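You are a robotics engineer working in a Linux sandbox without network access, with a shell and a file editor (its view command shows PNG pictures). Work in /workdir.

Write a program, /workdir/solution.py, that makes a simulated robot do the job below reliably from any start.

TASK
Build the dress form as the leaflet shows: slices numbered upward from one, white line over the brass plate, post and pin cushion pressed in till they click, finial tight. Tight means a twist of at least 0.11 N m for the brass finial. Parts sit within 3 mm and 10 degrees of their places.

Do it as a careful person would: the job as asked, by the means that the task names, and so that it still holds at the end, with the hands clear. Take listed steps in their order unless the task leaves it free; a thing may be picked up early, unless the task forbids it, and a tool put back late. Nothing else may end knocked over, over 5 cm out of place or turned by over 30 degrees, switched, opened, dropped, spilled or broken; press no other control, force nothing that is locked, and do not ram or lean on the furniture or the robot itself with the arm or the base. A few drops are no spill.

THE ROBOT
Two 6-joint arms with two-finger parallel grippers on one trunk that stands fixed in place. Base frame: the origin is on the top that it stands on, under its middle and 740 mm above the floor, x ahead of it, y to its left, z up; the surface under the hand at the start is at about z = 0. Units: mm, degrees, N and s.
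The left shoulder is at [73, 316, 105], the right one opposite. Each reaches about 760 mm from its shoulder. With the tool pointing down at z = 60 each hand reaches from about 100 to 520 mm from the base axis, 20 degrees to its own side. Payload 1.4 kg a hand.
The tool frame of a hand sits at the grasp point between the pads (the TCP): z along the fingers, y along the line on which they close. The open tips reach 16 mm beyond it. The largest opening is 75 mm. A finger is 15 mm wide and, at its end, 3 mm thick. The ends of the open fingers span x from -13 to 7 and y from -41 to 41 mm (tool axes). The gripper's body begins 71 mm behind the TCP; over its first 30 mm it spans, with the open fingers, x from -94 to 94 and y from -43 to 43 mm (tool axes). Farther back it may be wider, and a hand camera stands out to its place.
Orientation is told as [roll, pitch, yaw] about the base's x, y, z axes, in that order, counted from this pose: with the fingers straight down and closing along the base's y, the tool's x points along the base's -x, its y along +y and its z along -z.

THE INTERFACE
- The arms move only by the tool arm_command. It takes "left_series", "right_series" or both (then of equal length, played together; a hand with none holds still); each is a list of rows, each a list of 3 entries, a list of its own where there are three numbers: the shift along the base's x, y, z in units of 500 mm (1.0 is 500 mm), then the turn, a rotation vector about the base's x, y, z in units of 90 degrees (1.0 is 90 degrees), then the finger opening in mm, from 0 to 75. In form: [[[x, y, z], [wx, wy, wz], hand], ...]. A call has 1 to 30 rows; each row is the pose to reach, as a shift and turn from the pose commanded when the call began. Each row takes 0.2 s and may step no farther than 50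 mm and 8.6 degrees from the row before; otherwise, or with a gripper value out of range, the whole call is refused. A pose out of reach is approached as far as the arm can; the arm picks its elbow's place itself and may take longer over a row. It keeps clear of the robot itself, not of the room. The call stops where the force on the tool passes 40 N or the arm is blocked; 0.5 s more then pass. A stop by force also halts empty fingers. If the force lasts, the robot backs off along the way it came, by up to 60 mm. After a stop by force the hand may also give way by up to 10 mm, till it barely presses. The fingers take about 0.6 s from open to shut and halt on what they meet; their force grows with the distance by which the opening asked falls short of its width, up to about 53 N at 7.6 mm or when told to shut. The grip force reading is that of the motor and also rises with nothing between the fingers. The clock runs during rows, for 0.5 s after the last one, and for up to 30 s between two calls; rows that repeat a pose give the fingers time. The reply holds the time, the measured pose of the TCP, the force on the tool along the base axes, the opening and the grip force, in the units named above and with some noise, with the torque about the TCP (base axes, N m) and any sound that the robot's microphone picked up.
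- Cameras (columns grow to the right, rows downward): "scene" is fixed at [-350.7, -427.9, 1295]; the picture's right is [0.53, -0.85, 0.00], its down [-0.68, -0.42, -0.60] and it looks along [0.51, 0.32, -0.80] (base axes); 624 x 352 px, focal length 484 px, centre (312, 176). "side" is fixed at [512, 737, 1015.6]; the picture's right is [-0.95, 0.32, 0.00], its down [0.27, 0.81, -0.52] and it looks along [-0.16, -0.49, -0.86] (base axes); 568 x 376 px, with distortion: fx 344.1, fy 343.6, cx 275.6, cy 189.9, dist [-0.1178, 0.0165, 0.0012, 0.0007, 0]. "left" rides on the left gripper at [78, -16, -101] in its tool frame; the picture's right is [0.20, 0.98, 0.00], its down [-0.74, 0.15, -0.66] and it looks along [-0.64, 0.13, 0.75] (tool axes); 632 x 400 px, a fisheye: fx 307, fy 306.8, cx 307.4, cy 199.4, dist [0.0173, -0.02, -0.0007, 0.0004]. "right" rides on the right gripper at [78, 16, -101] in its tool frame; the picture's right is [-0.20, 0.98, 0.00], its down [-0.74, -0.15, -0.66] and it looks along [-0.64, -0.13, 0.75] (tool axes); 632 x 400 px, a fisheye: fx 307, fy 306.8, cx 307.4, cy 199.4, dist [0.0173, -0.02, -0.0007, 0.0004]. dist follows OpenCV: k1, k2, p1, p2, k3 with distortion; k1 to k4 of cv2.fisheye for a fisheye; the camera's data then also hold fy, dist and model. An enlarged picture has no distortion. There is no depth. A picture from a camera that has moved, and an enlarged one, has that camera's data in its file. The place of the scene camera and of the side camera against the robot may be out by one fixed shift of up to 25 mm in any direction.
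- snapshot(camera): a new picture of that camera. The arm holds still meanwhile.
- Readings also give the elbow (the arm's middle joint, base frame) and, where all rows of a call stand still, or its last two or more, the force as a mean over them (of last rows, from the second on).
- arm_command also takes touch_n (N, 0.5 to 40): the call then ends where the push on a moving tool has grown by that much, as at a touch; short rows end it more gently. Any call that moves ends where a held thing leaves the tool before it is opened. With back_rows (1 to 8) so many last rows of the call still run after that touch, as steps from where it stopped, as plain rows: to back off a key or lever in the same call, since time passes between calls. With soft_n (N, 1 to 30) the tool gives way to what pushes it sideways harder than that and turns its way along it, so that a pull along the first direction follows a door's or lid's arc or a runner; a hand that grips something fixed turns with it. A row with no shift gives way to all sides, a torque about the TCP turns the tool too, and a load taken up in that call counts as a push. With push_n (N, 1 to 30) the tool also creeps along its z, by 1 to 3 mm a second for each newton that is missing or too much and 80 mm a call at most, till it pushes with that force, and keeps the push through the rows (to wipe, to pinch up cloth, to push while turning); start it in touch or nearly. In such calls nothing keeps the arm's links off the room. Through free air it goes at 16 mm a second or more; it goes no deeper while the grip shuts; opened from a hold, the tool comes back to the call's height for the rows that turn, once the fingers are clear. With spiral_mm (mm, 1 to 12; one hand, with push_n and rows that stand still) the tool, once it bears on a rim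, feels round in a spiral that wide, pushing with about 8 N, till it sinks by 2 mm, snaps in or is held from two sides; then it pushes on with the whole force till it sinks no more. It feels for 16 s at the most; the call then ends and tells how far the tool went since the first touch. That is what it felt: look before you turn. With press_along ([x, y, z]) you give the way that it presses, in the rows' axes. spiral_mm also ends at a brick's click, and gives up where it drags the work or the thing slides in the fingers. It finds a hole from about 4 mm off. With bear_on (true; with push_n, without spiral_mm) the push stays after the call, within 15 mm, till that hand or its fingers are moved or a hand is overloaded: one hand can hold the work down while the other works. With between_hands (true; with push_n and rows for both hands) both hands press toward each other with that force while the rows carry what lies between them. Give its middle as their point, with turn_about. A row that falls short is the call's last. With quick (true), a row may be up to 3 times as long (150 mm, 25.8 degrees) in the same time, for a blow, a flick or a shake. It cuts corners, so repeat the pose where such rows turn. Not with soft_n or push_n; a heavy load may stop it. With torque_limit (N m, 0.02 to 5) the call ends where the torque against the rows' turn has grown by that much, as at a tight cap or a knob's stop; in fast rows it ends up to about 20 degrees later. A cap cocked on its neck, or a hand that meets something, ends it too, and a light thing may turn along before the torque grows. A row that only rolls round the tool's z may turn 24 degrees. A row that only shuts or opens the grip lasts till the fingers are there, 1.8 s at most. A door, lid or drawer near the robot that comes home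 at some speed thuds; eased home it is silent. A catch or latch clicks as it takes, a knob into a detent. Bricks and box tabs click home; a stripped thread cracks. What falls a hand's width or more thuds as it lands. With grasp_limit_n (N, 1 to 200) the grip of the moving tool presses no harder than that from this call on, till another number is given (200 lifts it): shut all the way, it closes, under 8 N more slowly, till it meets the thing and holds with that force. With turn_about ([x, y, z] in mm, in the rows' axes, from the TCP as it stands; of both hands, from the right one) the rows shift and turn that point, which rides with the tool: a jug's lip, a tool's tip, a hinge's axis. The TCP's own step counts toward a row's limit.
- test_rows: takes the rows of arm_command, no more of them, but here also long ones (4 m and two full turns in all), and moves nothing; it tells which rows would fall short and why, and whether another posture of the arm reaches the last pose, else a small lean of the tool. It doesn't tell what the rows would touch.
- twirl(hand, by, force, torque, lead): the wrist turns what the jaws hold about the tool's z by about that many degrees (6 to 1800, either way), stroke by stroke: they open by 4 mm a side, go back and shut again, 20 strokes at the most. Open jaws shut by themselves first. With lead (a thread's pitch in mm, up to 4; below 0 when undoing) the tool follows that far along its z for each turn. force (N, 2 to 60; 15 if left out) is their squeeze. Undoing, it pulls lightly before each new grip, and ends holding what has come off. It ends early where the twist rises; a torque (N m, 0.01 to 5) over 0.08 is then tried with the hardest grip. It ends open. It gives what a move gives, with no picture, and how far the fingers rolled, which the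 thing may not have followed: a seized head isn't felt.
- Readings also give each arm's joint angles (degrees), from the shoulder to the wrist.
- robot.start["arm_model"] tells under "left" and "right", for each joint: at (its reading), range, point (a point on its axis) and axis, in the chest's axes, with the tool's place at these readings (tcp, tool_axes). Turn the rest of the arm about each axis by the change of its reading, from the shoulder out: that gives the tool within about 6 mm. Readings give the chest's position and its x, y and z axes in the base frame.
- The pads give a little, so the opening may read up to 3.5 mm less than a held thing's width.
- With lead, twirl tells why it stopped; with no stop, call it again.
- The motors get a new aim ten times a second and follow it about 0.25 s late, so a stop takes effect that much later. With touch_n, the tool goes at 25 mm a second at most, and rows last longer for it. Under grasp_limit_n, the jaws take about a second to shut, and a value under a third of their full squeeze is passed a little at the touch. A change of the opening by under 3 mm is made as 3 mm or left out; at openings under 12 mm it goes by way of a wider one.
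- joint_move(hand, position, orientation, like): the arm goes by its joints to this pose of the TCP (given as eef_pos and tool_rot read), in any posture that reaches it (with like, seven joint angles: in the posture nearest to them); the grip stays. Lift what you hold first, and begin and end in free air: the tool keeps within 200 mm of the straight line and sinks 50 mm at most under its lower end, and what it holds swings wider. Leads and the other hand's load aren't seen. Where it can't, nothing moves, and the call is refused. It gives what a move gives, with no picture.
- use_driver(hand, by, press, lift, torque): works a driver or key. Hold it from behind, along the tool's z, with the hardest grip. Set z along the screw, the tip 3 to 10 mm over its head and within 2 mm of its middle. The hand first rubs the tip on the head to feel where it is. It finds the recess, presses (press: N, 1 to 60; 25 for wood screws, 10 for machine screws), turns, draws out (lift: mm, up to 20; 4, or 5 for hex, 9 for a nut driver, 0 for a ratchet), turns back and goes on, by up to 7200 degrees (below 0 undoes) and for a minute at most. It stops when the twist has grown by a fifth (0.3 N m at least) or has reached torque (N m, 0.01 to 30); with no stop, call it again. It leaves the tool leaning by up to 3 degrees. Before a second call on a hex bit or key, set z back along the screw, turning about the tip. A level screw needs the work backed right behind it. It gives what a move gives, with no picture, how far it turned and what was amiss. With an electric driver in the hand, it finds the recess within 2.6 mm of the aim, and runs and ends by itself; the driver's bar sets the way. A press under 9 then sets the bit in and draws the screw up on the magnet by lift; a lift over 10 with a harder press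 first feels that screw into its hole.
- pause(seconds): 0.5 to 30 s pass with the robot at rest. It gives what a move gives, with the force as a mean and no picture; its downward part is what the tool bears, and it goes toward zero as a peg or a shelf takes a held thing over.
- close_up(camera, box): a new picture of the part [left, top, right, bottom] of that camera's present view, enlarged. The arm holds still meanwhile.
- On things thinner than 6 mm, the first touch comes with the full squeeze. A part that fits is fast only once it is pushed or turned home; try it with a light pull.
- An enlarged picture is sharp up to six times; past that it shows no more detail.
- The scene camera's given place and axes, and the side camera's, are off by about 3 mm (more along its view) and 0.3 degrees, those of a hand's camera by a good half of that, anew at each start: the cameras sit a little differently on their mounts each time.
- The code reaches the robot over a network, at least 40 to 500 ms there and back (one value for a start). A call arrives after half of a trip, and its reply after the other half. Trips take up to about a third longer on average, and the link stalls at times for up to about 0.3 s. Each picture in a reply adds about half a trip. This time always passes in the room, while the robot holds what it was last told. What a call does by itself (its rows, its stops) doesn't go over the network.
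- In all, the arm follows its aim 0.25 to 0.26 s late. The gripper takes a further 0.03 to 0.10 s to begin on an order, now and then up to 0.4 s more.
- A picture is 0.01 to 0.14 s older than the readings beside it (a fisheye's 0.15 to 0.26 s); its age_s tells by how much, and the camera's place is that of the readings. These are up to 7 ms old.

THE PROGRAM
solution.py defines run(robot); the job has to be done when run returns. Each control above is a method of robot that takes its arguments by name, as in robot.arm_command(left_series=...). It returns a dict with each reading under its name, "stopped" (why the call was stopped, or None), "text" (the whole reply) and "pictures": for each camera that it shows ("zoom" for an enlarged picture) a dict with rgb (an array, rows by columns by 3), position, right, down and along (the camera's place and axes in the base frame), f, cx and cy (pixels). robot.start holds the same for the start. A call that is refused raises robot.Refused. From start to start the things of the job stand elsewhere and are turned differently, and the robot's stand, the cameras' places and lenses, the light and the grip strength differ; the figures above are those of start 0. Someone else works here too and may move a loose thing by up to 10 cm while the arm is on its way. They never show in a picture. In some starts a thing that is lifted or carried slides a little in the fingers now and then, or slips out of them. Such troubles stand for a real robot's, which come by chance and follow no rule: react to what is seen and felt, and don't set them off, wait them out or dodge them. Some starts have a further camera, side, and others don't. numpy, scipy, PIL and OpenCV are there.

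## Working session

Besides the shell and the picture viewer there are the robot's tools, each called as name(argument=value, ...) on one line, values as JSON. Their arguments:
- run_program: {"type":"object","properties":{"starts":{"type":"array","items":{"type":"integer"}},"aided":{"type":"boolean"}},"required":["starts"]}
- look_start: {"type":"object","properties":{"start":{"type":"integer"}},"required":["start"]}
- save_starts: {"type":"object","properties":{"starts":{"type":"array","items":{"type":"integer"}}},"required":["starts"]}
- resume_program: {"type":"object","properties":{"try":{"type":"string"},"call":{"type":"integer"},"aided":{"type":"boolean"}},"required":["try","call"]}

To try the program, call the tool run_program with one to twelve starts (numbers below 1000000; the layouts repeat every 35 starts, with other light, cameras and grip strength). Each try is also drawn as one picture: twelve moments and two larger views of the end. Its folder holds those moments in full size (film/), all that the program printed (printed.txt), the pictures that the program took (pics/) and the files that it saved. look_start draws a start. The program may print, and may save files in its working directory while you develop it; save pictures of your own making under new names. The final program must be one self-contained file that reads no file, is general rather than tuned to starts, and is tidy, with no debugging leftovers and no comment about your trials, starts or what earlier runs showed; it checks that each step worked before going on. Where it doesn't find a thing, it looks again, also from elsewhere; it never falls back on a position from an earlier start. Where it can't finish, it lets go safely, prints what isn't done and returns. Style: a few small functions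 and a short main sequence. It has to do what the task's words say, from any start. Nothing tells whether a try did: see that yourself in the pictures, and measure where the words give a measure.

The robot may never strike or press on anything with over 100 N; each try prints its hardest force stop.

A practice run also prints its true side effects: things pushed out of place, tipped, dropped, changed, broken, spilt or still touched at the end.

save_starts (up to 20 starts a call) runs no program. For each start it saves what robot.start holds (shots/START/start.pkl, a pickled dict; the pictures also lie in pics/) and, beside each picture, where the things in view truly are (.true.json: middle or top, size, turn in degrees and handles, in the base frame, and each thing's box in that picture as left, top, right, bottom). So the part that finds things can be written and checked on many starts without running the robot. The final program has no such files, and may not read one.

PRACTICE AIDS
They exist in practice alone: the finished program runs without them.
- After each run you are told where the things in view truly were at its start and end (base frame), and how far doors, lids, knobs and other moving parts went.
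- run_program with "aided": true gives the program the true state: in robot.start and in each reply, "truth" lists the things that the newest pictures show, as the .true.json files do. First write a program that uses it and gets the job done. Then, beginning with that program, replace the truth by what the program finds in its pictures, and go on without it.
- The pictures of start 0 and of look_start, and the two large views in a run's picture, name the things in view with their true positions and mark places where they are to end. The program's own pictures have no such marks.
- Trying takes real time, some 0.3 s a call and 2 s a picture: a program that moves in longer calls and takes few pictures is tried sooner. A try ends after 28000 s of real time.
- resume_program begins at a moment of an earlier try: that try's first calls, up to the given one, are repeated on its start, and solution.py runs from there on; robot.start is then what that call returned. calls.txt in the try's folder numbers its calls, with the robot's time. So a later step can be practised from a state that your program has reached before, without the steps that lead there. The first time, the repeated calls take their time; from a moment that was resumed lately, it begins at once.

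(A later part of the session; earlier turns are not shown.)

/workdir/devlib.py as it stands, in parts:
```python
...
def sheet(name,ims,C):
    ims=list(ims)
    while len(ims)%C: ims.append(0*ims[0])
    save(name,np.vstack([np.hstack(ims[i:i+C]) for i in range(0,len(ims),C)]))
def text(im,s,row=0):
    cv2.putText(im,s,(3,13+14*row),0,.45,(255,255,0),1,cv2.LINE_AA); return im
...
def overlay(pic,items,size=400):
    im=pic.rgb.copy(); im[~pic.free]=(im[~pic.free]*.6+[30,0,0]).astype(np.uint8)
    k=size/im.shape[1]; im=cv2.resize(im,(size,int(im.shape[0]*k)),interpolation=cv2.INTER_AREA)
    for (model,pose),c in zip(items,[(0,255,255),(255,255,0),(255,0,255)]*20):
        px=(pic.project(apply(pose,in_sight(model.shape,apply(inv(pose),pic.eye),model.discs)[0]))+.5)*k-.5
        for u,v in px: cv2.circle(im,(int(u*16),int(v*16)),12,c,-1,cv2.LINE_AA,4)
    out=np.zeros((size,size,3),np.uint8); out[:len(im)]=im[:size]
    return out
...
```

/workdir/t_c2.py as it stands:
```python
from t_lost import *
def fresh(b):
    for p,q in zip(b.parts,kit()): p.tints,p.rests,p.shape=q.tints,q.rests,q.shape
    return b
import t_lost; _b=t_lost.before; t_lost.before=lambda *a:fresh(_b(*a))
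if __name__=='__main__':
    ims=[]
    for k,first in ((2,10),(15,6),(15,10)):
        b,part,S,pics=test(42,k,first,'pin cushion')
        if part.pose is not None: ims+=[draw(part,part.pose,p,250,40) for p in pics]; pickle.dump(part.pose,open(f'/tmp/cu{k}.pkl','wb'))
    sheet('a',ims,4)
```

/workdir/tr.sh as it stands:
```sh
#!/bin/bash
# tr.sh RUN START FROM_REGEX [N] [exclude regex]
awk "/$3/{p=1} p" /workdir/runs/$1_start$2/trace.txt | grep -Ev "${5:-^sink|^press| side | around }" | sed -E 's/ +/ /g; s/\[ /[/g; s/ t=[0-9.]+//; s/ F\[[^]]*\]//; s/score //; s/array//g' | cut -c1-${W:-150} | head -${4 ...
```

run_program(starts=[19,37,41,50,38,44,47,48])

```text
start 19: the program ran to its end; ended at 4537 s after 1562 calls; force stops 0; side effects: none; picture: runs/043_start19/film.png
truly, at the start (base frame, mm): brass collar middle [444.0, 528.0, 13.0], turned 80.0 degrees; turned stem middle [562.0, -219.0, 15.0], turned -133.0 degrees; blue body slice middle [262.0, -113.0, 15.0], turned 0.0 degrees; pink body slice middle [208.0, 371.0, 14.0], turned -102.0 degrees; yellow body slice middle [367.0, -18.0, 15.0], turned 0.0 degrees; green body slice middle [367.0, 396.0, 15.0], turned 0.0 degrees; blue body slice middle [262.0, 490.0, 15.0], turned 0.0 degrees; pink body slice middle [452.0, -123.0, 15.0], turned -114.0 degrees; yellow body slice middle [426.0, -281.0, 11.0], turned -100.0 degrees; green body slice middle [367.0, 495.0, 15.0], turned 180.0 degrees; blue body slice middle [367.0, -120.0, 15.0], turned 0.0 degrees; pink body slice middle [150.0, 212.0, 7.0], turned 77.0 degrees; yellow body slice middle [262.0, -210.0, 15.0], turned -180.0 degrees; green body slice middle [540.0, 468.0, 7.0], turned 99.0 degrees; linen neck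 middle [354.0, -298.0, 9.0], turned -163.0 degrees; neck ring middle [441.0, 91.0, 4.0], turned 73.0 degrees
truly, at the end (base frame, mm): brass collar middle [329.0, 142.0, 37.0], turned -7.0 degrees; turned stem middle [348.0, -84.0, 31.0], turned 125.0 degrees; blue body slice middle [262.0, -113.0, 15.0], turned 0.0 degrees; pink body slice middle [206.0, 370.0, 14.0], turned -102.0 degrees; yellow body slice middle [371.0, -18.0, 15.0], turned 0.0 degrees; green body slice middle [366.0, 396.0, 15.0], turned 0.0 degrees; blue body slice middle [260.0, 489.0, 15.0], turned 0.0 degrees; pink body slice middle [454.0, -159.0, 15.0], turned -137.0 degrees; yellow body slice middle [426.0, -281.0, 11.0], turned -100.0 degrees; green body slice middle [365.0, 495.0, 15.0], turned -180.0 degrees; blue body slice middle [366.0, -122.0, 15.0], turned 3.0 degrees; pink body slice middle [152.0, 84.0, 7.0], turned 84.0 degrees; yellow body slice middle [262.0, -210.0, 15.0], turned 180.0 degrees; green body slice middle [185.0, 605.0, 7.0], turned -28.0 degrees; linen neck middle [354.0, -298.0, 9.0], turned -163.0 degrees; neck ring middle [441.0, 91.0, 4.0], turned 73.0 degrees
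Trying again: the pin cushion was let go
Trying again: the pin cushion slipped out of the fingers
Trying again: the pin cushion was let go
Trying again: the post was let go
Trying again: the stem was let go
Trying again: the stem was let go
SKIPPING stem the stem is nowhere to be seen
Trying again: the slice 12 cannot be grasped the right way
Trying again: the finial was let go
Trying again: the finial was let go
Trying again: no way to grasp the finial
Trying again: no way to grasp the finial
Trying again: no way to grasp the finial
SKIPPING finial the finial is nowhere to be seen

start 37: the program ran to its end; ended at 3846 s after 1154 calls; force stops 0; side effects: none; picture: runs/043_start37/film.png
truly, at the start (base frame, mm): brass collar middle [428.0, 210.0, 5.0], turned -32.0 degrees; turned stem middle [282.0, 7.0, 23.0], turned 167.0 degrees; blue body slice middle [572.0, -140.0, 7.0], turned 120.0 degrees; pink body slice middle [190.0, 295.0, 11.0], turned -115.0 degrees; yellow body slice middle [127.0, 104.0, 7.0], turned 26.0 degrees; green body slice middle [367.0, 396.0, 15.0], turned 0.0 degrees; blue body slice middle [262.0, 489.0, 15.0], turned 0.0 degrees; pink body slice middle [407.0, -265.0, 13.0], turned -157.0 degrees; yellow body slice middle [187.0, -21.0, 11.0], turned 26.0 degrees; green body slice middle [367.0, 495.0, 15.0], turned -180.0 degrees; blue body slice middle [367.0, -120.0, 15.0], turned 0.0 degrees; pink body slice middle [192.0, 398.0, 12.0], turned 176.0 degrees; yellow body slice middle [262.0, -210.0, 15.0], turned 180.0 degrees; green body slice middle [450.0, 82.0, 7.0], turned 162.0 degrees; linen neck middle [203.0, -124.0, 14.0], turned -123.0 degrees; neck ring middle [359.0, 263.0, 12.0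], turned -92.0 degrees
truly, at the end (base frame, mm): brass collar middle [327.0, 139.0, 37.0], turned -27.0 degrees; turned stem middle [326.0, 139.0, 56.0], turned -147.0 degrees; blue body slice middle [572.0, -140.0, 7.0], turned 120.0 degrees; pink body slice middle [190.0, 295.0, 11.0], turned -115.0 degrees; yellow body slice middle [127.0, 104.0, 7.0], turned 26.0 degrees; green body slice middle [367.0, 396.0, 15.0], turned 0.0 degrees; blue body slice middle [262.0, 489.0, 15.0], turned 0.0 degrees; pink body slice middle [407.0, -265.0, 13.0], turned -157.0 degrees; yellow body slice middle [187.0, -21.0, 11.0], turned 26.0 degrees; green body slice middle [367.0, 495.0, 15.0], turned 180.0 degrees; blue body slice middle [367.0, -119.0, 15.0], turned 0.0 degrees; pink body slice middle [192.0, 398.0, 12.0], turned 176.0 degrees; yellow body slice middle [262.0, -210.0, 15.0], turned -180.0 degrees; green body slice middle [173.0, 625.0, 7.0], turned -10.0 degrees; linen neck middle [203.0, -124.0, 14.0], turned -123.0 degrees; neck ring middle [359.0, 263.0, 12.0], turned -92.0 degrees
Trying again: the pin cushion was let go
Trying again: the pin cushion was let go
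SKIPPING pin cushion the pin cushion is nowhere to be seen
Trying again: the post was let go
Trying again: the post is not in the fingers as it should be
Trying again: the stem was let go
Trying again: the stem was let go
Trying again: the stem was let go
Trying again: the finial was let go
SKIPPING finial the finial is nowhere to be seen

start 41: the program ran to its end; ended at 2050 s after 775 calls; force stops 0; side effects: none; picture: runs/043_start41/film.png
truly, at the start (base frame, mm): brass collar middle [555.0, 416.0, 5.0], turned -168.0 degrees; turned stem middle [452.0, 186.0, 15.0], turned -37.0 degrees; blue body slice middle [262.0, -113.0, 15.0], turned 0.0 degrees; pink body slice middle [251.0, 317.0, 15.0], turned 6.0 degrees; yellow body slice middle [383.0, -9.0, 15.0], turned 27.0 degrees; green body slice middle [367.0, 396.0, 15.0], turned 0.0 degrees; blue body slice middle [262.0, 489.0, 15.0], turned 0.0 degrees; pink body slice middle [458.0, -287.0, 7.0], turned -168.0 degrees; yellow body slice middle [191.0, 25.0, 11.0], turned -12.0 degrees; green body slice middle [367.0, 495.0, 15.0], turned 180.0 degrees; blue body slice middle [367.0, -120.0, 15.0], turned 0.0 degrees; pink body slice middle [262.0, 398.0, 15.0], turned 180.0 degrees; yellow body slice middle [262.0, -210.0, 15.0], turned 180.0 degrees; green body slice middle [389.0, 607.0, 7.0], turned 167.0 degrees; linen neck middle [564.0, -158.0, 9.0], turned 16.0 degrees; neck ring middle [424.0, 311.0, 12.0], turned -167.0 degrees
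truly, at the end (base frame, mm): brass collar middle [555.0, 416.0, 5.0], turned -168.0 degrees; turned stem middle [460.0, 190.0, 15.0], turned -15.0 degrees; blue body slice middle [262.0, -113.0, 15.0], turned 0.0 degrees; pink body slice middle [251.0, 317.0, 15.0], turned 6.0 degrees; yellow body slice middle [383.0, -9.0, 15.0], turned 27.0 degrees; green body slice middle [367.0, 396.0, 15.0], turned 0.0 degrees; blue body slice middle [262.0, 490.0, 15.0], turned 0.0 degrees; pink body slice middle [458.0, -287.0, 7.0], turned -168.0 degrees; yellow body slice middle [191.0, 25.0, 11.0], turned -12.0 degrees; green body slice middle [367.0, 495.0, 15.0], turned 180.0 degrees; blue body slice middle [367.0, -120.0, 15.0], turned 0.0 degrees; pink body slice middle [262.0, 399.0, 15.0], turned 180.0 degrees; yellow body slice middle [262.0, -210.0, 15.0], turned 180.0 degrees; green body slice middle [389.0, 607.0, 7.0], turned 167.0 degrees; linen neck middle [564.0, -158.0, 9.0], turned 16.0 degrees; neck ring middle [424.0, 311.0, 12.0], turned -167.0 degrees
Trying again: the pin cushion was let go
Trying again: the pin cushion was let go
Trying again: the post was let go
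Trying again: the post is not where it was
Trying again: the post is not where it was
Trying again: the post is not where it was
Trying again: the post is not where it was
Trying again: the post is not where it was
Trying again: the post is not where it was
Trying again: no way to grasp the post
Trying again: the post is not where it was
SKIPPING post it went wrong 9 times

start 50: the program ran to its end; ended at 3413 s after 1165 calls; force stops 0; side effects: none; picture: runs/043_start50/film.png
truly, at the start (base frame, mm): brass collar middle [332.0, 71.0, 13.0], turned -28.0 degrees; turned stem middle [186.0, -42.0, 23.0], turned 140.0 degrees; blue body slice middle [378.0, -168.0, 13.0], turned 4.0 degrees; pink body slice middle [159.0, 373.0, 14.0], turned 172.0 degrees; yellow body slice middle [411.0, 182.0, 7.0], turned 157.0 degrees; green body slice middle [317.0, 496.0, 15.0], turned 0.0 degrees; blue body slice middle [212.0, 590.0, 15.0], turned 0.0 degrees; pink body slice middle [286.0, -177.0, 11.0], turned 8.0 degrees; yellow body slice middle [140.0, 58.0, 11.0], turned -157.0 degrees; green body slice middle [317.0, 595.0, 15.0], turned 180.0 degrees; blue body slice middle [317.0, -20.0, 15.0], turned 0.0 degrees; pink body slice middle [188.0, 515.0, 15.0], turned -12.0 degrees; yellow body slice middle [212.0, -110.0, 15.0], turned -180.0 degrees; green body slice middle [329.0, 707.0, 7.0], turned 170.0 degrees; linen neck middle [431.0, -48.0, 17.0], turned -146.0 degrees; neck ring middle [416.0, 281.0, 4.0], turned 126.0 degrees
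truly, at the end (base frame, mm): brass collar middle [272.0, 232.0, 37.0], turned -24.0 degrees; turned stem middle [272.0, 233.0, 56.0], turned 35.0 degrees; blue body slice middle [378.0, -169.0, 13.0], turned 4.0 degrees; pink body slice middle [128.0, 457.0, 11.0], turned 152.0 degrees; yellow body slice middle [411.0, 182.0, 7.0], turned 157.0 degrees; green body slice middle [317.0, 496.0, 15.0], turned 0.0 degrees; blue body slice middle [212.0, 590.0, 15.0], turned 0.0 degrees; pink body slice middle [286.0, -177.0, 11.0], turned 8.0 degrees; yellow body slice middle [140.0, 58.0, 11.0], turned -157.0 degrees; green body slice middle [317.0, 595.0, 15.0], turned 180.0 degrees; blue body slice middle [317.0, -20.0, 15.0], turned 0.0 degrees; pink body slice middle [188.0, 515.0, 15.0], turned -12.0 degrees; yellow body slice middle [212.0, -110.0, 15.0], turned 180.0 degrees; green body slice middle [98.0, 646.0, 7.0], turned 9.0 degrees; linen neck middle [431.0, -48.0, 17.0], turned -146.0 degrees; neck ring middle [416.0, 281.0, 4.0], turned 126.0 degrees
Trying again: the pin cushion was let go
Trying again: the pin cushion cannot be grasped the right way
Trying again: the pin cushion cannot be grasped the right way
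Trying again: the pin cushion is not where it was
Trying again: the pin cushion is not where it was
Trying again: the pin cushion is not where it was
Trying again: the pin cushion is not where it was
Trying again: the pin cushion is not where it was
Trying again: the pin cushion is not where it was
SKIPPING pin cushion it went wrong 9 times
Trying again: the post was let go
Trying again: the stem was let go
Trying again: the stem was let go
Trying again: the stem was let go
Trying again: the finial was let go
Trying again: the finial was let go
Trying again: no place for the left camera
SKIPPING finial the finial is nowhere to be seen

start 38: the program ran to its end; ended at 2403 s after 1020 calls; force stops 0; side effects: none; picture: runs/043_start38/film.png
truly, at the start (base frame, mm): brass collar middle [461.0, 92.0, 5.0], turned -53.0 degrees; turned stem middle [584.0, -167.0, 15.0], turned 161.0 degrees; blue body slice middle [261.0, -83.0, 15.0], turned 16.0 degrees; pink body slice middle [181.0, 290.0, 11.0], turned 14.0 degrees; yellow body slice middle [373.0, -44.0, 15.0], turned 171.0 degrees; green body slice middle [367.0, 396.0, 15.0], turned 0.0 degrees; blue body slice middle [262.0, 490.0, 15.0], turned 0.0 degrees; pink body slice middle [372.0, -242.0, 15.0], turned 46.0 degrees; yellow body slice middle [477.0, -59.0, 15.0], turned -72.0 degrees; green body slice middle [367.0, 495.0, 15.0], turned -180.0 degrees; blue body slice middle [367.0, -120.0, 15.0], turned 0.0 degrees; pink body slice middle [262.0, 398.0, 15.0], turned -180.0 degrees; yellow body slice middle [262.0, -210.0, 15.0], turned -180.0 degrees; green body slice middle [407.0, 315.0, 15.0], turned -173.0 degrees; linen neck middle [167.0, -78.0, 9.0], turned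 89.0 degrees; neck ring middle [439.0, 246.0, 11.0], turned -68.0 degrees
truly, at the end (base frame, mm): brass collar middle [325.0, 138.0, 37.0], turned 11.0 degrees; turned stem middle [325.0, 138.0, 56.0], turned 42.0 degrees; blue body slice middle [261.0, -83.0, 15.0], turned 16.0 degrees; pink body slice middle [181.0, 290.0, 11.0], turned 14.0 degrees; yellow body slice middle [373.0, -44.0, 15.0], turned 171.0 degrees; green body slice middle [367.0, 396.0, 15.0], turned 0.0 degrees; blue body slice middle [262.0, 490.0, 15.0], turned 0.0 degrees; pink body slice middle [372.0, -242.0, 15.0], turned 46.0 degrees; yellow body slice middle [477.0, -59.0, 15.0], turned -71.0 degrees; green body slice middle [367.0, 495.0, 15.0], turned 180.0 degrees; blue body slice middle [389.0, -137.0, 15.0], turned 24.0 degrees; pink body slice middle [262.0, 399.0, 15.0], turned 180.0 degrees; yellow body slice middle [262.0, -210.0, 15.0], turned -180.0 degrees; green body slice middle [136.0, 605.0, 7.0], turned 151.0 degrees; neck ring middle [439.0, 246.0, 11.0], turned -68.0 degrees; square post middle [325.0, 139.0, 137.0], turned 139.0 degrees
Trying again: the pin cushion was let go
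Trying again: the pin cushion was let go
Trying again: the post was let go
Trying again: the post is not where it was
Trying again: the post slipped out of the fingers
Trying again: the stem was let go
Trying again: the stem was let go
Trying again: the stem was let go
Trying again: the slice 12 slipped out of the fingers
Trying again: the slice 12 slipped out of the fingers
Trying again: the finial is not where it was
Trying again: the finial was let go
Trying again: the finial was let go
Trying again: the finial was let go

start 44: the program ran to its end; ended at 4688 s after 1333 calls; force stops 0; side effects: none; picture: runs/043_start44/film.png
truly, at the start (base frame, mm): brass collar middle [496.0, 231.0, 13.0], turned 174.0 degrees; turned stem middle [463.0, -145.0, 15.0], turned 36.0 degrees; blue body slice middle [262.0, -413.0, 15.0], turned 0.0 degrees; pink body slice middle [157.0, 41.0, 7.0], turned -167.0 degrees; yellow body slice middle [462.0, -421.0, 15.0], turned 60.0 degrees; green body slice middle [367.0, 96.0, 15.0], turned 0.0 degrees; blue body slice middle [191.0, -106.0, 7.0], turned 138.0 degrees; pink body slice middle [367.0, -548.0, 15.0], turned 131.0 degrees; yellow body slice middle [318.0, -336.0, 15.0], turned -148.0 degrees; green body slice middle [367.0, 195.0, 15.0], turned 180.0 degrees; blue body slice middle [367.0, -420.0, 15.0], turned 0.0 degrees; pink body slice middle [640.0, 151.0, 7.0], turned -153.0 degrees; yellow body slice middle [262.0, -510.0, 15.0], turned -180.0 degrees; green body slice middle [367.0, 20.0, 15.0], turned -21.0 degrees; linen neck middle [564.0, -515.0, 9.0], turned -59.0 degrees; neck ring middle [241.0, 231.0, 12.0], turned -147.0 degrees
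truly, at the end (base frame, mm): brass collar middle [323.0, -151.0, 37.0], turned -73.0 degrees; turned stem middle [323.0, -151.0, 56.0], turned 157.0 degrees; blue body slice middle [262.0, -413.0, 15.0], turned 0.0 degrees; pink body slice middle [157.0, 41.0, 7.0], turned -167.0 degrees; yellow body slice middle [481.0, -460.0, 15.0], turned 23.0 degrees; green body slice middle [367.0, 96.0, 15.0], turned 0.0 degrees; blue body slice middle [186.0, -105.0, 7.0], turned 138.0 degrees; pink body slice middle [367.0, -548.0, 15.0], turned 131.0 degrees; yellow body slice middle [318.0, -336.0, 15.0], turned -148.0 degrees; green body slice middle [367.0, 195.0, 15.0], turned -180.0 degrees; blue body slice middle [366.0, -420.0, 15.0], turned 0.0 degrees; pink body slice middle [640.0, 151.0, 7.0], turned -153.0 degrees; yellow body slice middle [262.0, -510.0, 15.0], turned -180.0 degrees; green body slice middle [257.0, -1.0, 15.0], turned -131.0 degrees; linen neck middle [564.0, -515.0, 9.0], turned -59.0 degrees; neck ring middle [241.0, 231.0, 12.0], turned -147.0 degrees
Trying again: the pin cushion was let go
Trying again: the pin cushion was let go
Trying again: the pin cushion is not where it was
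SKIPPING pin cushion the pin cushion is nowhere to be seen
Trying again: the post was let go
Trying again: the stem was let go
Trying again: the stem was let go
Trying again: the stem was let go
Trying again: the finial is not where it was
Trying again: the finial was let go
Trying again: the finial was let go
Trying again: the finial was let go

start 47: the program ran to its end; ended at 2840 s after 926 calls; force stops 0; side effects: none; picture: runs/043_start47/film.png
truly, at the start (base frame, mm): brass collar middle [372.0, 101.0, 13.0], turned 21.0 degrees; turned stem middle [545.0, -160.0, 17.0], turned -50.0 degrees; blue body slice middle [245.0, -19.0, 15.0], turned -177.0 degrees; pink body slice middle [207.0, 406.0, 14.0], turned -129.0 degrees; yellow body slice middle [242.0, 73.0, 15.0], turned -87.0 degrees; green body slice middle [367.0, 496.0, 15.0], turned 0.0 degrees; blue body slice middle [262.0, 590.0, 15.0], turned 0.0 degrees; pink body slice middle [169.0, 138.0, 7.0], turned -82.0 degrees; yellow body slice middle [362.0, -132.0, 15.0], turned 115.0 degrees; green body slice middle [367.0, 595.0, 15.0], turned 180.0 degrees; blue body slice middle [367.0, -20.0, 15.0], turned 0.0 degrees; pink body slice middle [152.0, 223.0, 7.0], turned -14.0 degrees; yellow body slice middle [262.0, -110.0, 15.0], turned 180.0 degrees; green body slice middle [446.0, 141.0, 13.0], turned 81.0 degrees; linen neck middle [62.0, 102.0, 9.0], turned 57.0 degrees; neck ring middle [443.0, 346.0, 11.0], turned -130.0 degrees
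truly, at the end (base frame, mm): brass collar middle [372.0, 101.0, 13.0], turned 21.0 degrees; turned stem middle [545.0, -160.0, 17.0], turned -50.0 degrees; blue body slice middle [245.0, -19.0, 15.0], turned -177.0 degrees; pink body slice middle [207.0, 406.0, 14.0], turned -129.0 degrees; yellow body slice middle [242.0, 73.0, 15.0], turned -87.0 degrees; green body slice middle [367.0, 496.0, 15.0], turned 0.0 degrees; blue body slice middle [262.0, 589.0, 15.0], turned 0.0 degrees; pink body slice middle [169.0, 138.0, 7.0], turned -82.0 degrees; yellow body slice middle [362.0, -132.0, 15.0], turned 115.0 degrees; green body slice middle [367.0, 595.0, 15.0], turned 180.0 degrees; blue body slice middle [367.0, -20.0, 15.0], turned 0.0 degrees; pink body slice middle [152.0, 223.0, 7.0], turned -14.0 degrees; yellow body slice middle [262.0, -110.0, 15.0], turned 180.0 degrees; green body slice middle [446.0, 141.0, 13.0], turned 81.0 degrees; linen neck middle [62.0, 102.0, 9.0], turned 57.0 degrees; neck ring middle [460.0, 339.0, 12.0], turned -127.0 degrees
Trying again: the post is not where it was
Trying again: the pin cushion was let go
Trying again: the pin cushion was let go
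Trying again: the post was let go
Trying again: the post is not where it was
Trying again: the post is not where it was
SKIPPING post the post is nowhere to be seen

start 48: the program ran to its end; ended at 2500 s after 992 calls; force stops 0; side effects: none; picture: runs/043_start48/film.png
truly, at the start (base frame, mm): brass collar middle [357.0, 799.0, 5.0], turned 2.0 degrees; turned stem middle [456.0, 109.0, 23.0], turned -44.0 degrees; blue body slice middle [269.0, 133.0, 15.0], turned -179.0 degrees; pink body slice middle [141.0, 412.0, 7.0], turned 153.0 degrees; yellow body slice middle [367.0, 182.0, 15.0], turned 0.0 degrees; green body slice middle [367.0, 596.0, 15.0], turned 0.0 degrees; blue body slice middle [262.0, 690.0, 15.0], turned 0.0 degrees; pink body slice middle [480.0, -74.0, 12.0], turned 69.0 degrees; yellow body slice middle [167.0, 252.0, 7.0], turned 113.0 degrees; green body slice middle [367.0, 695.0, 15.0], turned 180.0 degrees; blue body slice middle [367.0, 80.0, 15.0], turned 0.0 degrees; pink body slice middle [460.0, 799.0, 7.0], turned 158.0 degrees; yellow body slice middle [262.0, -10.0, 15.0], turned -180.0 degrees; green body slice middle [461.0, 259.0, 11.0], turned -73.0 degrees; linen neck middle [575.0, 16.0, 9.0], turned -139.0 degrees; neck ring middle [471.0, 373.0, 4.0], turned 160.0 degrees
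truly, at the end (base frame, mm): brass collar middle [335.0, 315.0, 37.0], turned -14.0 degrees; turned stem middle [334.0, 314.0, 56.0], turned 92.0 degrees; blue body slice middle [269.0, 133.0, 15.0], turned -179.0 degrees; pink body slice middle [141.0, 412.0, 7.0], turned 153.0 degrees; yellow body slice middle [367.0, 182.0, 15.0], turned 0.0 degrees; green body slice middle [367.0, 596.0, 15.0], turned 0.0 degrees; blue body slice middle [262.0, 690.0, 15.0], turned 0.0 degrees; pink body slice middle [480.0, -74.0, 12.0], turned 69.0 degrees; yellow body slice middle [167.0, 252.0, 7.0], turned 113.0 degrees; green body slice middle [367.0, 695.0, 15.0], turned -180.0 degrees; blue body slice middle [367.0, 80.0, 15.0], turned 0.0 degrees; pink body slice middle [460.0, 799.0, 7.0], turned 158.0 degrees; yellow body slice middle [262.0, -10.0, 15.0], turned 180.0 degrees; green body slice middle [98.0, 643.0, 7.0], turned -168.0 degrees; linen neck middle [575.0, 16.0, 9.0], turned -139.0 degrees; neck ring middle [471.0, 373.0, 4.0], turned 160.0 degrees
Trying again: the pin cushion was let go
Trying again: the pin cushion was let go
Trying again: the post was let go
Trying again: no way to grasp the post
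Trying again: the post is not where it was
Trying again: the stem was let go
Trying again: the stem was let go
Trying again: the stem was let go
Trying again: the finial was let go
Trying again: the finial was let go
Trying again: the finial was let go
Trying again: no way to grasp the finial
Trying again: the finial is not where it was
SKIPPING finial the finial is nowhere to be seen
```

```bash
cd /workdir; X="^sink|^press| side | around |^at |^gripped| held |^put |^hooked|^dragged|\{\}$| base base"; echo 19; W=150 ./tr.sh 043 19 "== just_fetch" 22 "$X| look "; echo 50; W=150 ./tr.sh 043 50 "DROP.*cushion" 34 "$X"
```

```text
19
== just_fetch {'part': 'slice 12', 'cpu': 1505}
restage left [482.6 385.5 71.4] gap 74.8 part=slice 12 hooks to=[-0. -40. 0.] cost=13.5 tilt=30.0 askew=0.0
found [544. 427. 0.] {'slice 12': (0.64, ([544., 421., 9.]))}
restage left [391.6 560. 104.8] gap 74.8 part=slice 12 hooks to=[0. 40. 0.] cost=15.9 tilt=30.0 askew=0.0
found [546. 446. 0.] {'slice 12': (0.63, ([544., 449., 9.]))}
restage left [393. 582. 104.] gap 75.1 part=slice 12 nips to=[-0. -40. 0.] cost=12.3 tilt=40.0 askew=-0.0
found [545. 421. 0.] {'slice 12': (0.69, ([548., 410., 12.]))}
restage left [342.5 439.2 103.6] gap 74.1 part=slice 12 to=[190. 600. 0.] cost=14.8 lean=[6.6 0. ] tilt=[35.7 40. ]
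fetch left [256. 118.3 86.7] gap 75.1 part=slice 12 cost=[6.5 4.3] tilt=35.0
== checkpoint call 1223 cpu=1590 before after just_fetch slice 12
== just_insert {'part': 'finial', 'cpu': 1590}
fetch left [169.2 598. 80. ] gap 18.4 part=finial cost=[2.3 0.1] tilt=50.0
DROP left [450.2 -132.7 180.1] gap 30.9 part=finial row=1 of=15
found [450. -133. 0.] {'finial': (np.float64(0.44), ([449., -185., 23.]))}
fetch left [205.1 340.9 189.3] gap 75.1 part=finial cost=[1.5 0.1] tilt=45.0
!! call 1274 ['heard: thud'] None
DROP left [416.2 -24.1 282.3] gap 30.9 part=finial row=5 of=15
found [448. -190. 0.] {'finial': (np.float64(0.45), ([446., -112., 20.]))}
found [526. 31. 0.] {'finial': (np.float64(0.5), ([443., -113., 21.]))}
found [526. 31. 0.] {'finial': (np.float64(0.54), ([443., -113., 21.]))}
50
DROP left [525.9 518.1 215.5] gap 42.6 part=pin cushion row=2 of=18
found [526. 518. 0.] {'pin cushion': (np.float64(0.75), ([486., 511., 13.]))}
restage left [471.4 452.5 138.2] gap 75.0 part=pin cushion nips to=[-6.9 39.4 0. ] cost=12.2 tilt=40.0 askew=-0.0
#51 look pin cushion 0.64 at [486.5 512.7 26.4] lean 180 moved [0.2 1.4 -0.7] [0.1 -0. -0. ]
found [482. 540. 0.] {'pin cushion': (np.float64(0.71), ([479., 552., 14.]))}
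restage left [454.9 435.8 123.7] gap 75.0 part=pin cushion nips to=[6.9 -39.4 0. ] cost=11.9 tilt=40.0 askew=0.0
#56 look pin cushion 0.54 at [478.7 554.5 26.4] lean 180 moved [0.1 2.8 -1.4] [-0.4 0.1 0. ]
found [484. 527. 0.] {'pin cushion': (np.float64(0.72), ([485., 515., 13.]))}
restage left [457.6 422.6 122. ] gap 75.0 part=pin cushion nips to=[0. 40. 0.] cost=13.0 tilt=40.0 askew=-0.0
#61 look pin cushion 0.61 at [485.6 515.9 25.9] lean 180 moved [0.6 0.9 -1. ] [-0.4 -0.1 0. ]
found [486. 544. 0.] {'pin cushion': (np.float64(0.71), ([485., 554., 14.]))}
restage left [459. 440.1 122. ] gap 75.0 part=pin cushion nips to=[-0. -40. 0.] cost=12.0 tilt=40.4 askew=-10.5
#66 look pin cushion 0.72 at [485.6 555. 26.1] lean 180 moved [0.9 1.2 -1.3] [-0.4 -0.1 -0. ]
found [486. 527. 0.] {'pin cushion': (np.float64(0.71), ([484., 514., 13.]))}
restage left [226.6 213.5 103.5] gap 75.0 part=pin cushion nips to=[6.9 39.4 0. ] cost=13.7 tilt=40.4 askew=10.5
#72 look pin cushion 0.66 at [484.7 515. 25.9] lean 180 moved [0.5 1. -1. ] [-0.2 0.1 0. ]
found [490. 543. 0.] {'pin cushion': (np.float64(0.7), ([491., 553., 13.]))}
restage left [463.1 438. 123. ] gap 74.5 part=pin cushion nips to=[-6.9 -39.4 0. ] cost=11.6 tilt=40.0 askew=-0.0
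#77 look pin cushion 0.81 at [491.1 555.5 26.2] lean 180 moved [0.5 2.2 -0.7] [-0.1 0. -0. ]
found [486. 528. 0.] {'pin cushion': (np.float64(0.74), ([482., 516., 13.]))}
restage left [458.9 423.3 122.1] gap 75.0 part=pin cushion nips to=[6.9 39.4 0. ] cost=13.8 tilt=41.5 askew=-20.8
#82 look pin cushion 0.64 at [482.1 518.7 25.8] lean 180 moved [0.1 2.5 -1.2] [-0.2 -0. 0. ]
found [487. 546. 0.] {'pin cushion': (np.float64(0.67), ([490., 555., 13.]))}
restage left [459.7 441.9 122.4] gap 75.0 part=pin cushion nips to=[-0. -40. 0.] cost=12.0 tilt=40.0 askew=-0.0
#87 look pin cushion 0.84 at [490.4 556.9 26.3] lean 180 moved [0.6 1.6 -0.6] [-0.3 -0.2 -0. ]
found [490. 529. 0.] {'pin cushion': (np.float64(0.73), ([488., 518., 13.]))}
restage left [227.5 214. 104.8] gap 74.8 part=pin cushion nips to=[-6.9 39.4 0. ] cost=14.0 tilt=40.0 askew=-0.0
#93 look pin cushion 0.72 at [488.9 519.7 26. ] lean 180 moved [0.5 1.4 -0.9] [-0.2 -0.1 0. ]
found [484. 547. 0.] {'pin cushion': (np.float64(0.72), ([482., 558., 14.]))}
restage left [456.2 442.7 123.3] gap 75.0 part=pin cushion to=[76.4 640. 18.3] cost=58.4 lean=[179.5 90. ] tilt=[50.4 40. ]
#98 look pin cushion 0.32 at [483.4 560.7 26. ] lean 180 moved [1. 2.6 -1.5] [-0.2 0.1 -0. ]
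found [482. 558. 0.] {'pin cushion': (np.float64(0.72), ([482., 559., 13.]))}
restage left [454.3 453.9 122. ] gap 75.0 part=pin cushion to=[76.4 620. 18.3] cost=59.9 lean=[179.7 90. ] tilt=[50. 40.]
#104 look pin cushion 0.35 at [483.4 560.6 26. ] lean 180 moved [1.4 1.6 -0.9] [-0.1 -0.3 -0. ]
```

```bash
cd /workdir && ls runs/043_start37/film | head -30; python3 - <<'E'
import cv2,glob,numpy as np
ims=[]
for k in (19,37,50,44,47,48):
    f=sorted(glob.glob(f'runs/043_start{k}/film/*'))
    im=cv2.imread(f'runs/043_start{k}/film.png'); print(k,im.shape,f[-1],cv2.imread(f[-1]).shape)
E
```

```text
00_0s.png
01_53s.png
02_139s.png
03_272s.png
04_444s.png
05_780s.png
06_1247s.png
07_1596s.png
08_2018s.png
09_2498s.png
10_3245s.png
11_3846s.png
19 (1000, 1280, 3) runs/043_start19/film/11_4537s.png (400, 640, 3)
37 (1000, 1280, 3) runs/043_start37/film/11_3846s.png (400, 640, 3)
50 (1000, 1280, 3) runs/043_start50/film/11_3413s.png (400, 640, 3)
44 (1000, 1280, 3) runs/043_start44/film/11_4688s.png (400, 640, 3)
47 (1000, 1280, 3) runs/043_start47/film/11_2840s.png (400, 640, 3)
48 (1000, 1280, 3) runs/043_start48/film/11_2500s.png (400, 640, 3)
```

```bash
cd /workdir && python3 - <<'E'
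import cv2,glob,numpy as np
ims=[]
for k in (19,37,50,44,47,48):
    im=cv2.imread(f'runs/043_start{k}/film.png')[600:,:640].copy(); cv2.putText(im,str(k),(5,390),0,.8,(0,255,255),2); ims.append(im)
cv2.imwrite('v/a.png',np.vstack([np.hstack(ims[i:i+2]) for i in (0,2,4)]))
E
```

```text
(no output)
```

View /workdir/v/a.png

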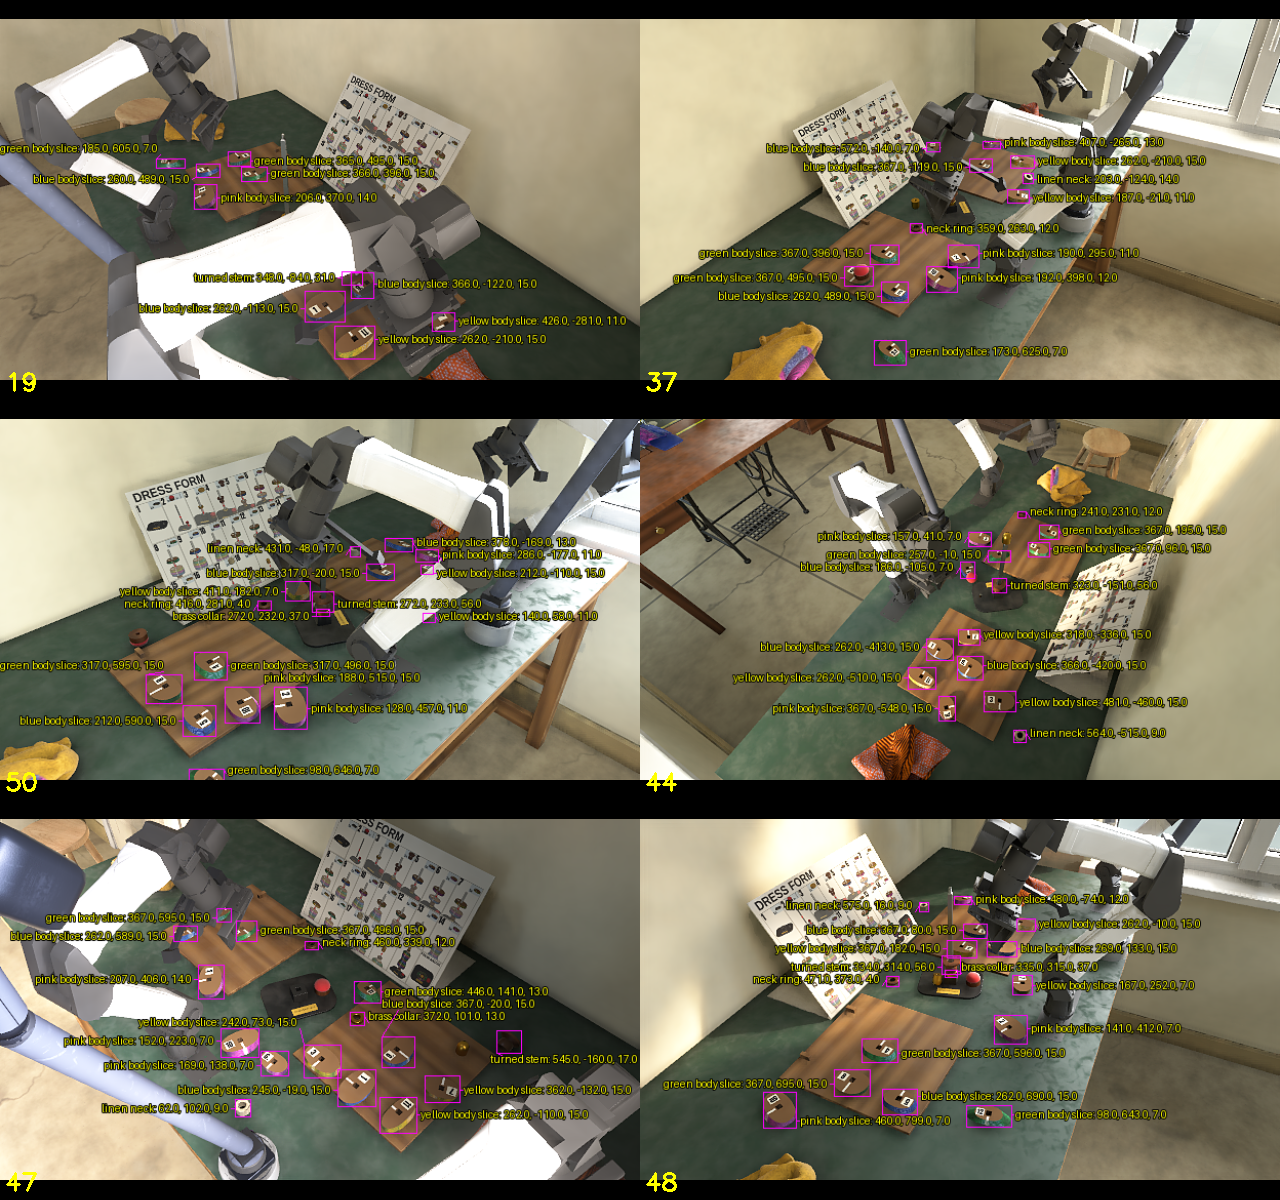

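```bash
cd /workdir && export OMP_NUM_THREADS=1 OPENBLAS_NUM_THREADS=1; X="^sink|^press| side | around |^at |^gripped| held |^put |^hooked|^dragged| base base|FAILED|thud"; echo 37; W=120 ./tr.sh 043 37 "DROP.*finial" 6 "$X"; echo 44; W=130 ./tr.sh 043 44 "DROP.*cushion" 14 "$X"; echo 48; W=130 ./tr.sh 043 48 "DROP.*finial" 40 "$X|\{\}$" | tail -7;  echo 50; W=130 ./tr.sh 043 50 "DROP.*finial" 12 "$X"; for k in 41 47; do echo $k; W=130 ./tr.sh 043 $k "DROP.*post" 10 "$X|\{\}$"; done; for k in 37 44 19 50; do grep -A3 DROP runs/043_start$k/trace.txt | grep -oE "part=[a-z ]+row|^#[0-9]+ base" | tr '\n' ' '; echo; done
```

```text
37
DROP left [336.7 109.5 324.3] gap 31.0 part=finial row=10 of=15
found [337. 110. 0.] {}
found [458. -212. 0.] {}
found [425. 172. 0.] {}
found [325. 38. 0.] {}
found [325. 238. 0.] {}
44
DROP right [253.5 -169.3 76.6] gap 42.5 part=pin cushion row=11 of=16
found [254. -169. 0.] {'pin cushion': (np.float64(0.65), ([238., -126., 21.]))}
fetch right [148.5 -117.9 102.9] gap 75.0 part=pin cushion cost=[0.7 0.1] tilt=10.0
#18 look pin cushion 0.85 at [242.9 -128.6 7.7] lean 23 moved [0.8 0.9 -0.7] [-0.7 -0.5 -0. ]
DROP right [225.6 -144.7 79.4] gap 42.9 part=pin cushion row=3 of=11
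found [226. -145. 0.] {}
found [218. -135. 0.] {}
found [128. -59. 0.] {}
found [328. -59. 0.] {}
found [128. -259. 0.] {'pin cushion': (np.float64(0.44), ([218., -135., 13.]))}
restage left [206.8 339.2 194.4] gap 48.2 part=pin cushion to=[252.4 53.4 26.3] cost=55.6 lean=[175.8 90. ] tilt=[45.8 40. ]
#41 look pin cushion 0.21 at [225.5 -134.5 27.1] lean 176 moved [7. 0.8 1. ] [0.2 0. -0. ]
found [218. -135. 0.] {}
found [218. -135. 0.] {}
48
fetch left [354.3 476.6 82.7] gap 36.8 part=finial cost=[5.3 0.1] tilt=80.0
#157 look finial 0.72 at [356.6 463.2 19.3] lean 90 moved [0.6 1.4 -0.6] [-0.3 -0.3 0.2]
DROP left [338.6 323.8 318.3] gap 30.8 part=finial row=19 of=25
found [339. 324. 0.] {'finial': (np.float64(0.46), ([362., 330., 22.]))}
found [360. 329. 0.] {'finial': (np.float64(0.47), ([361., 332., 26.]))}
restage left [196.5 229.7 117.9] gap 74.5 part=finial to=[350. 480. 8.] cost=8.0 lean=[1. 0.] tilt=[1. 0.]
#173 look finial 0.35 at [361.5 331.8 11. ] lean 1 moved [0.6 0.2 0.1] [-0.1 0.1 -0. ]
50
DROP left [421.2 13. 192.2] gap 30.8 part=finial row=2 of=15
found [421. 13. 0.] {'finial': (np.float64(0.54), ([401., -66., 20.]))}
restage right [204.9 -336. 190.8] gap 75.0 part=finial to=[343.9 85.1 20.2] cost=18.0 lean=[88.7 90. ] tilt=[28.7 30. ]
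#214 look finial 0.73 at [404.5 -51.1 20.3] lean 89 moved [-1. 0.5 0.2] [0.3 -0.1 0.1]
#217 look finial 0.71 at [343.4 85.7 19.5] lean 90 moved [-0.5 0.6 -0.7] [0. -0.1 0.6]
fetch left [205.9 337.4 190.2] gap 75.0 part=finial cost=[5.8 0.2] tilt=80.0
#218 look finial 0.66 at [343.2 83.5 19.4] lean 90 moved [-0.3 -2.2 -0.1] [-0.1 0.2 -0.3]
DROP left [269.4 231.8 340.3] gap 30.8 part=finial row=22 of=27
found [269. 232. 0.] {}
found [329. 78. 0.] {}
found [465. 68. 0.] {}
found [281. 143. 0.] {}
41
DROP left [483.1 317.9 129.8] gap 17.4 part=post row=2 of=18
found [529. 183. 0.] {'post': (0.52, ([515., 91., 23.]))}
#56 ends post 0.42 at [511.6 -23.8 24.1] lean 90 moved [-7.5 -244.1 1.2] [0.1 0.1 179.8]
found [411. 21. 0.] {'post': (0.47, ([510., 141., 24.]))}
#70 ends post 0.35 at [513. 233.2 22.8] lean 89 moved [4.5 221.1 0.6] [0. 0.3 179.7]
found [409. 22. 0.] {'post': (0.49, ([510., 141., 24.]))}
#80 ends post 0.51 at [513.3 -19.1 24.8] lean 89 moved [4.2 -31.5 2.6] [0.1 0.2 -0.1]
fetch left [506.1 158.1 83.3] gap 74.7 part=post cost=[3.1 0.1] tilt=70.0
#81 look post 0.15 at [514.6 -19.2 24.8] lean 89 moved [1.4 -0.1 0. ] [-0. 0. -0.]
found [422. 24. 0.] {'post': (0.5, ([512., 166., 24.]))}
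47
DROP left [398.2 330.2 196.1] gap 17.4 part=post row=10 of=20
found [398. 330. 0.] {'post': (0.42, ([460., 364., 16.]))}
#150 ends post 0.45 at [417.9 448.3 17.8] lean 91 moved [-98.6 199.7 0.3] [0.2 0.5 179.7]
restage left [461.3 382.1 70.1] gap 75.0 part=post to=[219. 680. 5.] cost=15.1 lean=[90.6 90. ] tilt=[9.5 10. ]
#151 look post 0.17 at [419.2 448.9 17.8] lean 91 moved [1.3 0.6 -0. ] [0. -0. 0.3]
found [530. 335. 0.] {'post': (0.48, ([455., 362., 24.]))}
#169 ends post 0.58 at [510. 243. 25.1] lean 92 moved [1.5 -1.5 -2. ] [-0.4 -0.1 -0.2]
part=pin cushion row #17 base part=pin cushion row #28 base part=post row #168 base part=stem row #225 base part=stem row #238 base part=stem row #247 base part=finial row #288 base 
part=pin cushion row #13 base part=pin cushion row #20 base part=post row #210 base part=stem row #250 base part=stem row #267 base part=stem row #284 base part=finial row #331 base part=finial row #351 base part=finial row #362 base 
part=pin cushion row #26 base part=pin cushion row #48 base part=post row #83 base part=stem row #139 base part=stem row #152 base part=finial row #329 base part=finial row #336 base 
part=pin cushion row #46 base part=post row #132 base part=stem row #162 base part=stem row #171 base part=stem row #180 base part=finial row #209 base part=finial row #220 base 
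```

```bash
cd /workdir && export OMP_NUM_THREADS=1 OPENBLAS_NUM_THREADS=1; cat > t_x2.py <<'E'
from t_c2 import *
ims=[]
for k,idx in ((37,(297,298,299)),(44,(25,26)),(48,(171,173)),(50,(221,222,223))):
    L=log(43,k)
    for i in idx: ims.append(text(overlay(L[i][1],[],240),f'{k}#{i}'))
for k,f in ((41,None),(47,146)):
    if f is None: f=[i for i,(t,p,m) in enumerate(log(43,k)) if t=='around' and abs(m['at'][0]-483)<1][0]; print(f)
    L=log(43,k)
    for i in (*range(f,f+4),56 if k==41 else 169): ims.append(text(overlay(L[i][1],[],240),f'{k}#{i}'))
sheet('a',ims,5)
E
python3 t_x2.py
```

```text
44
```

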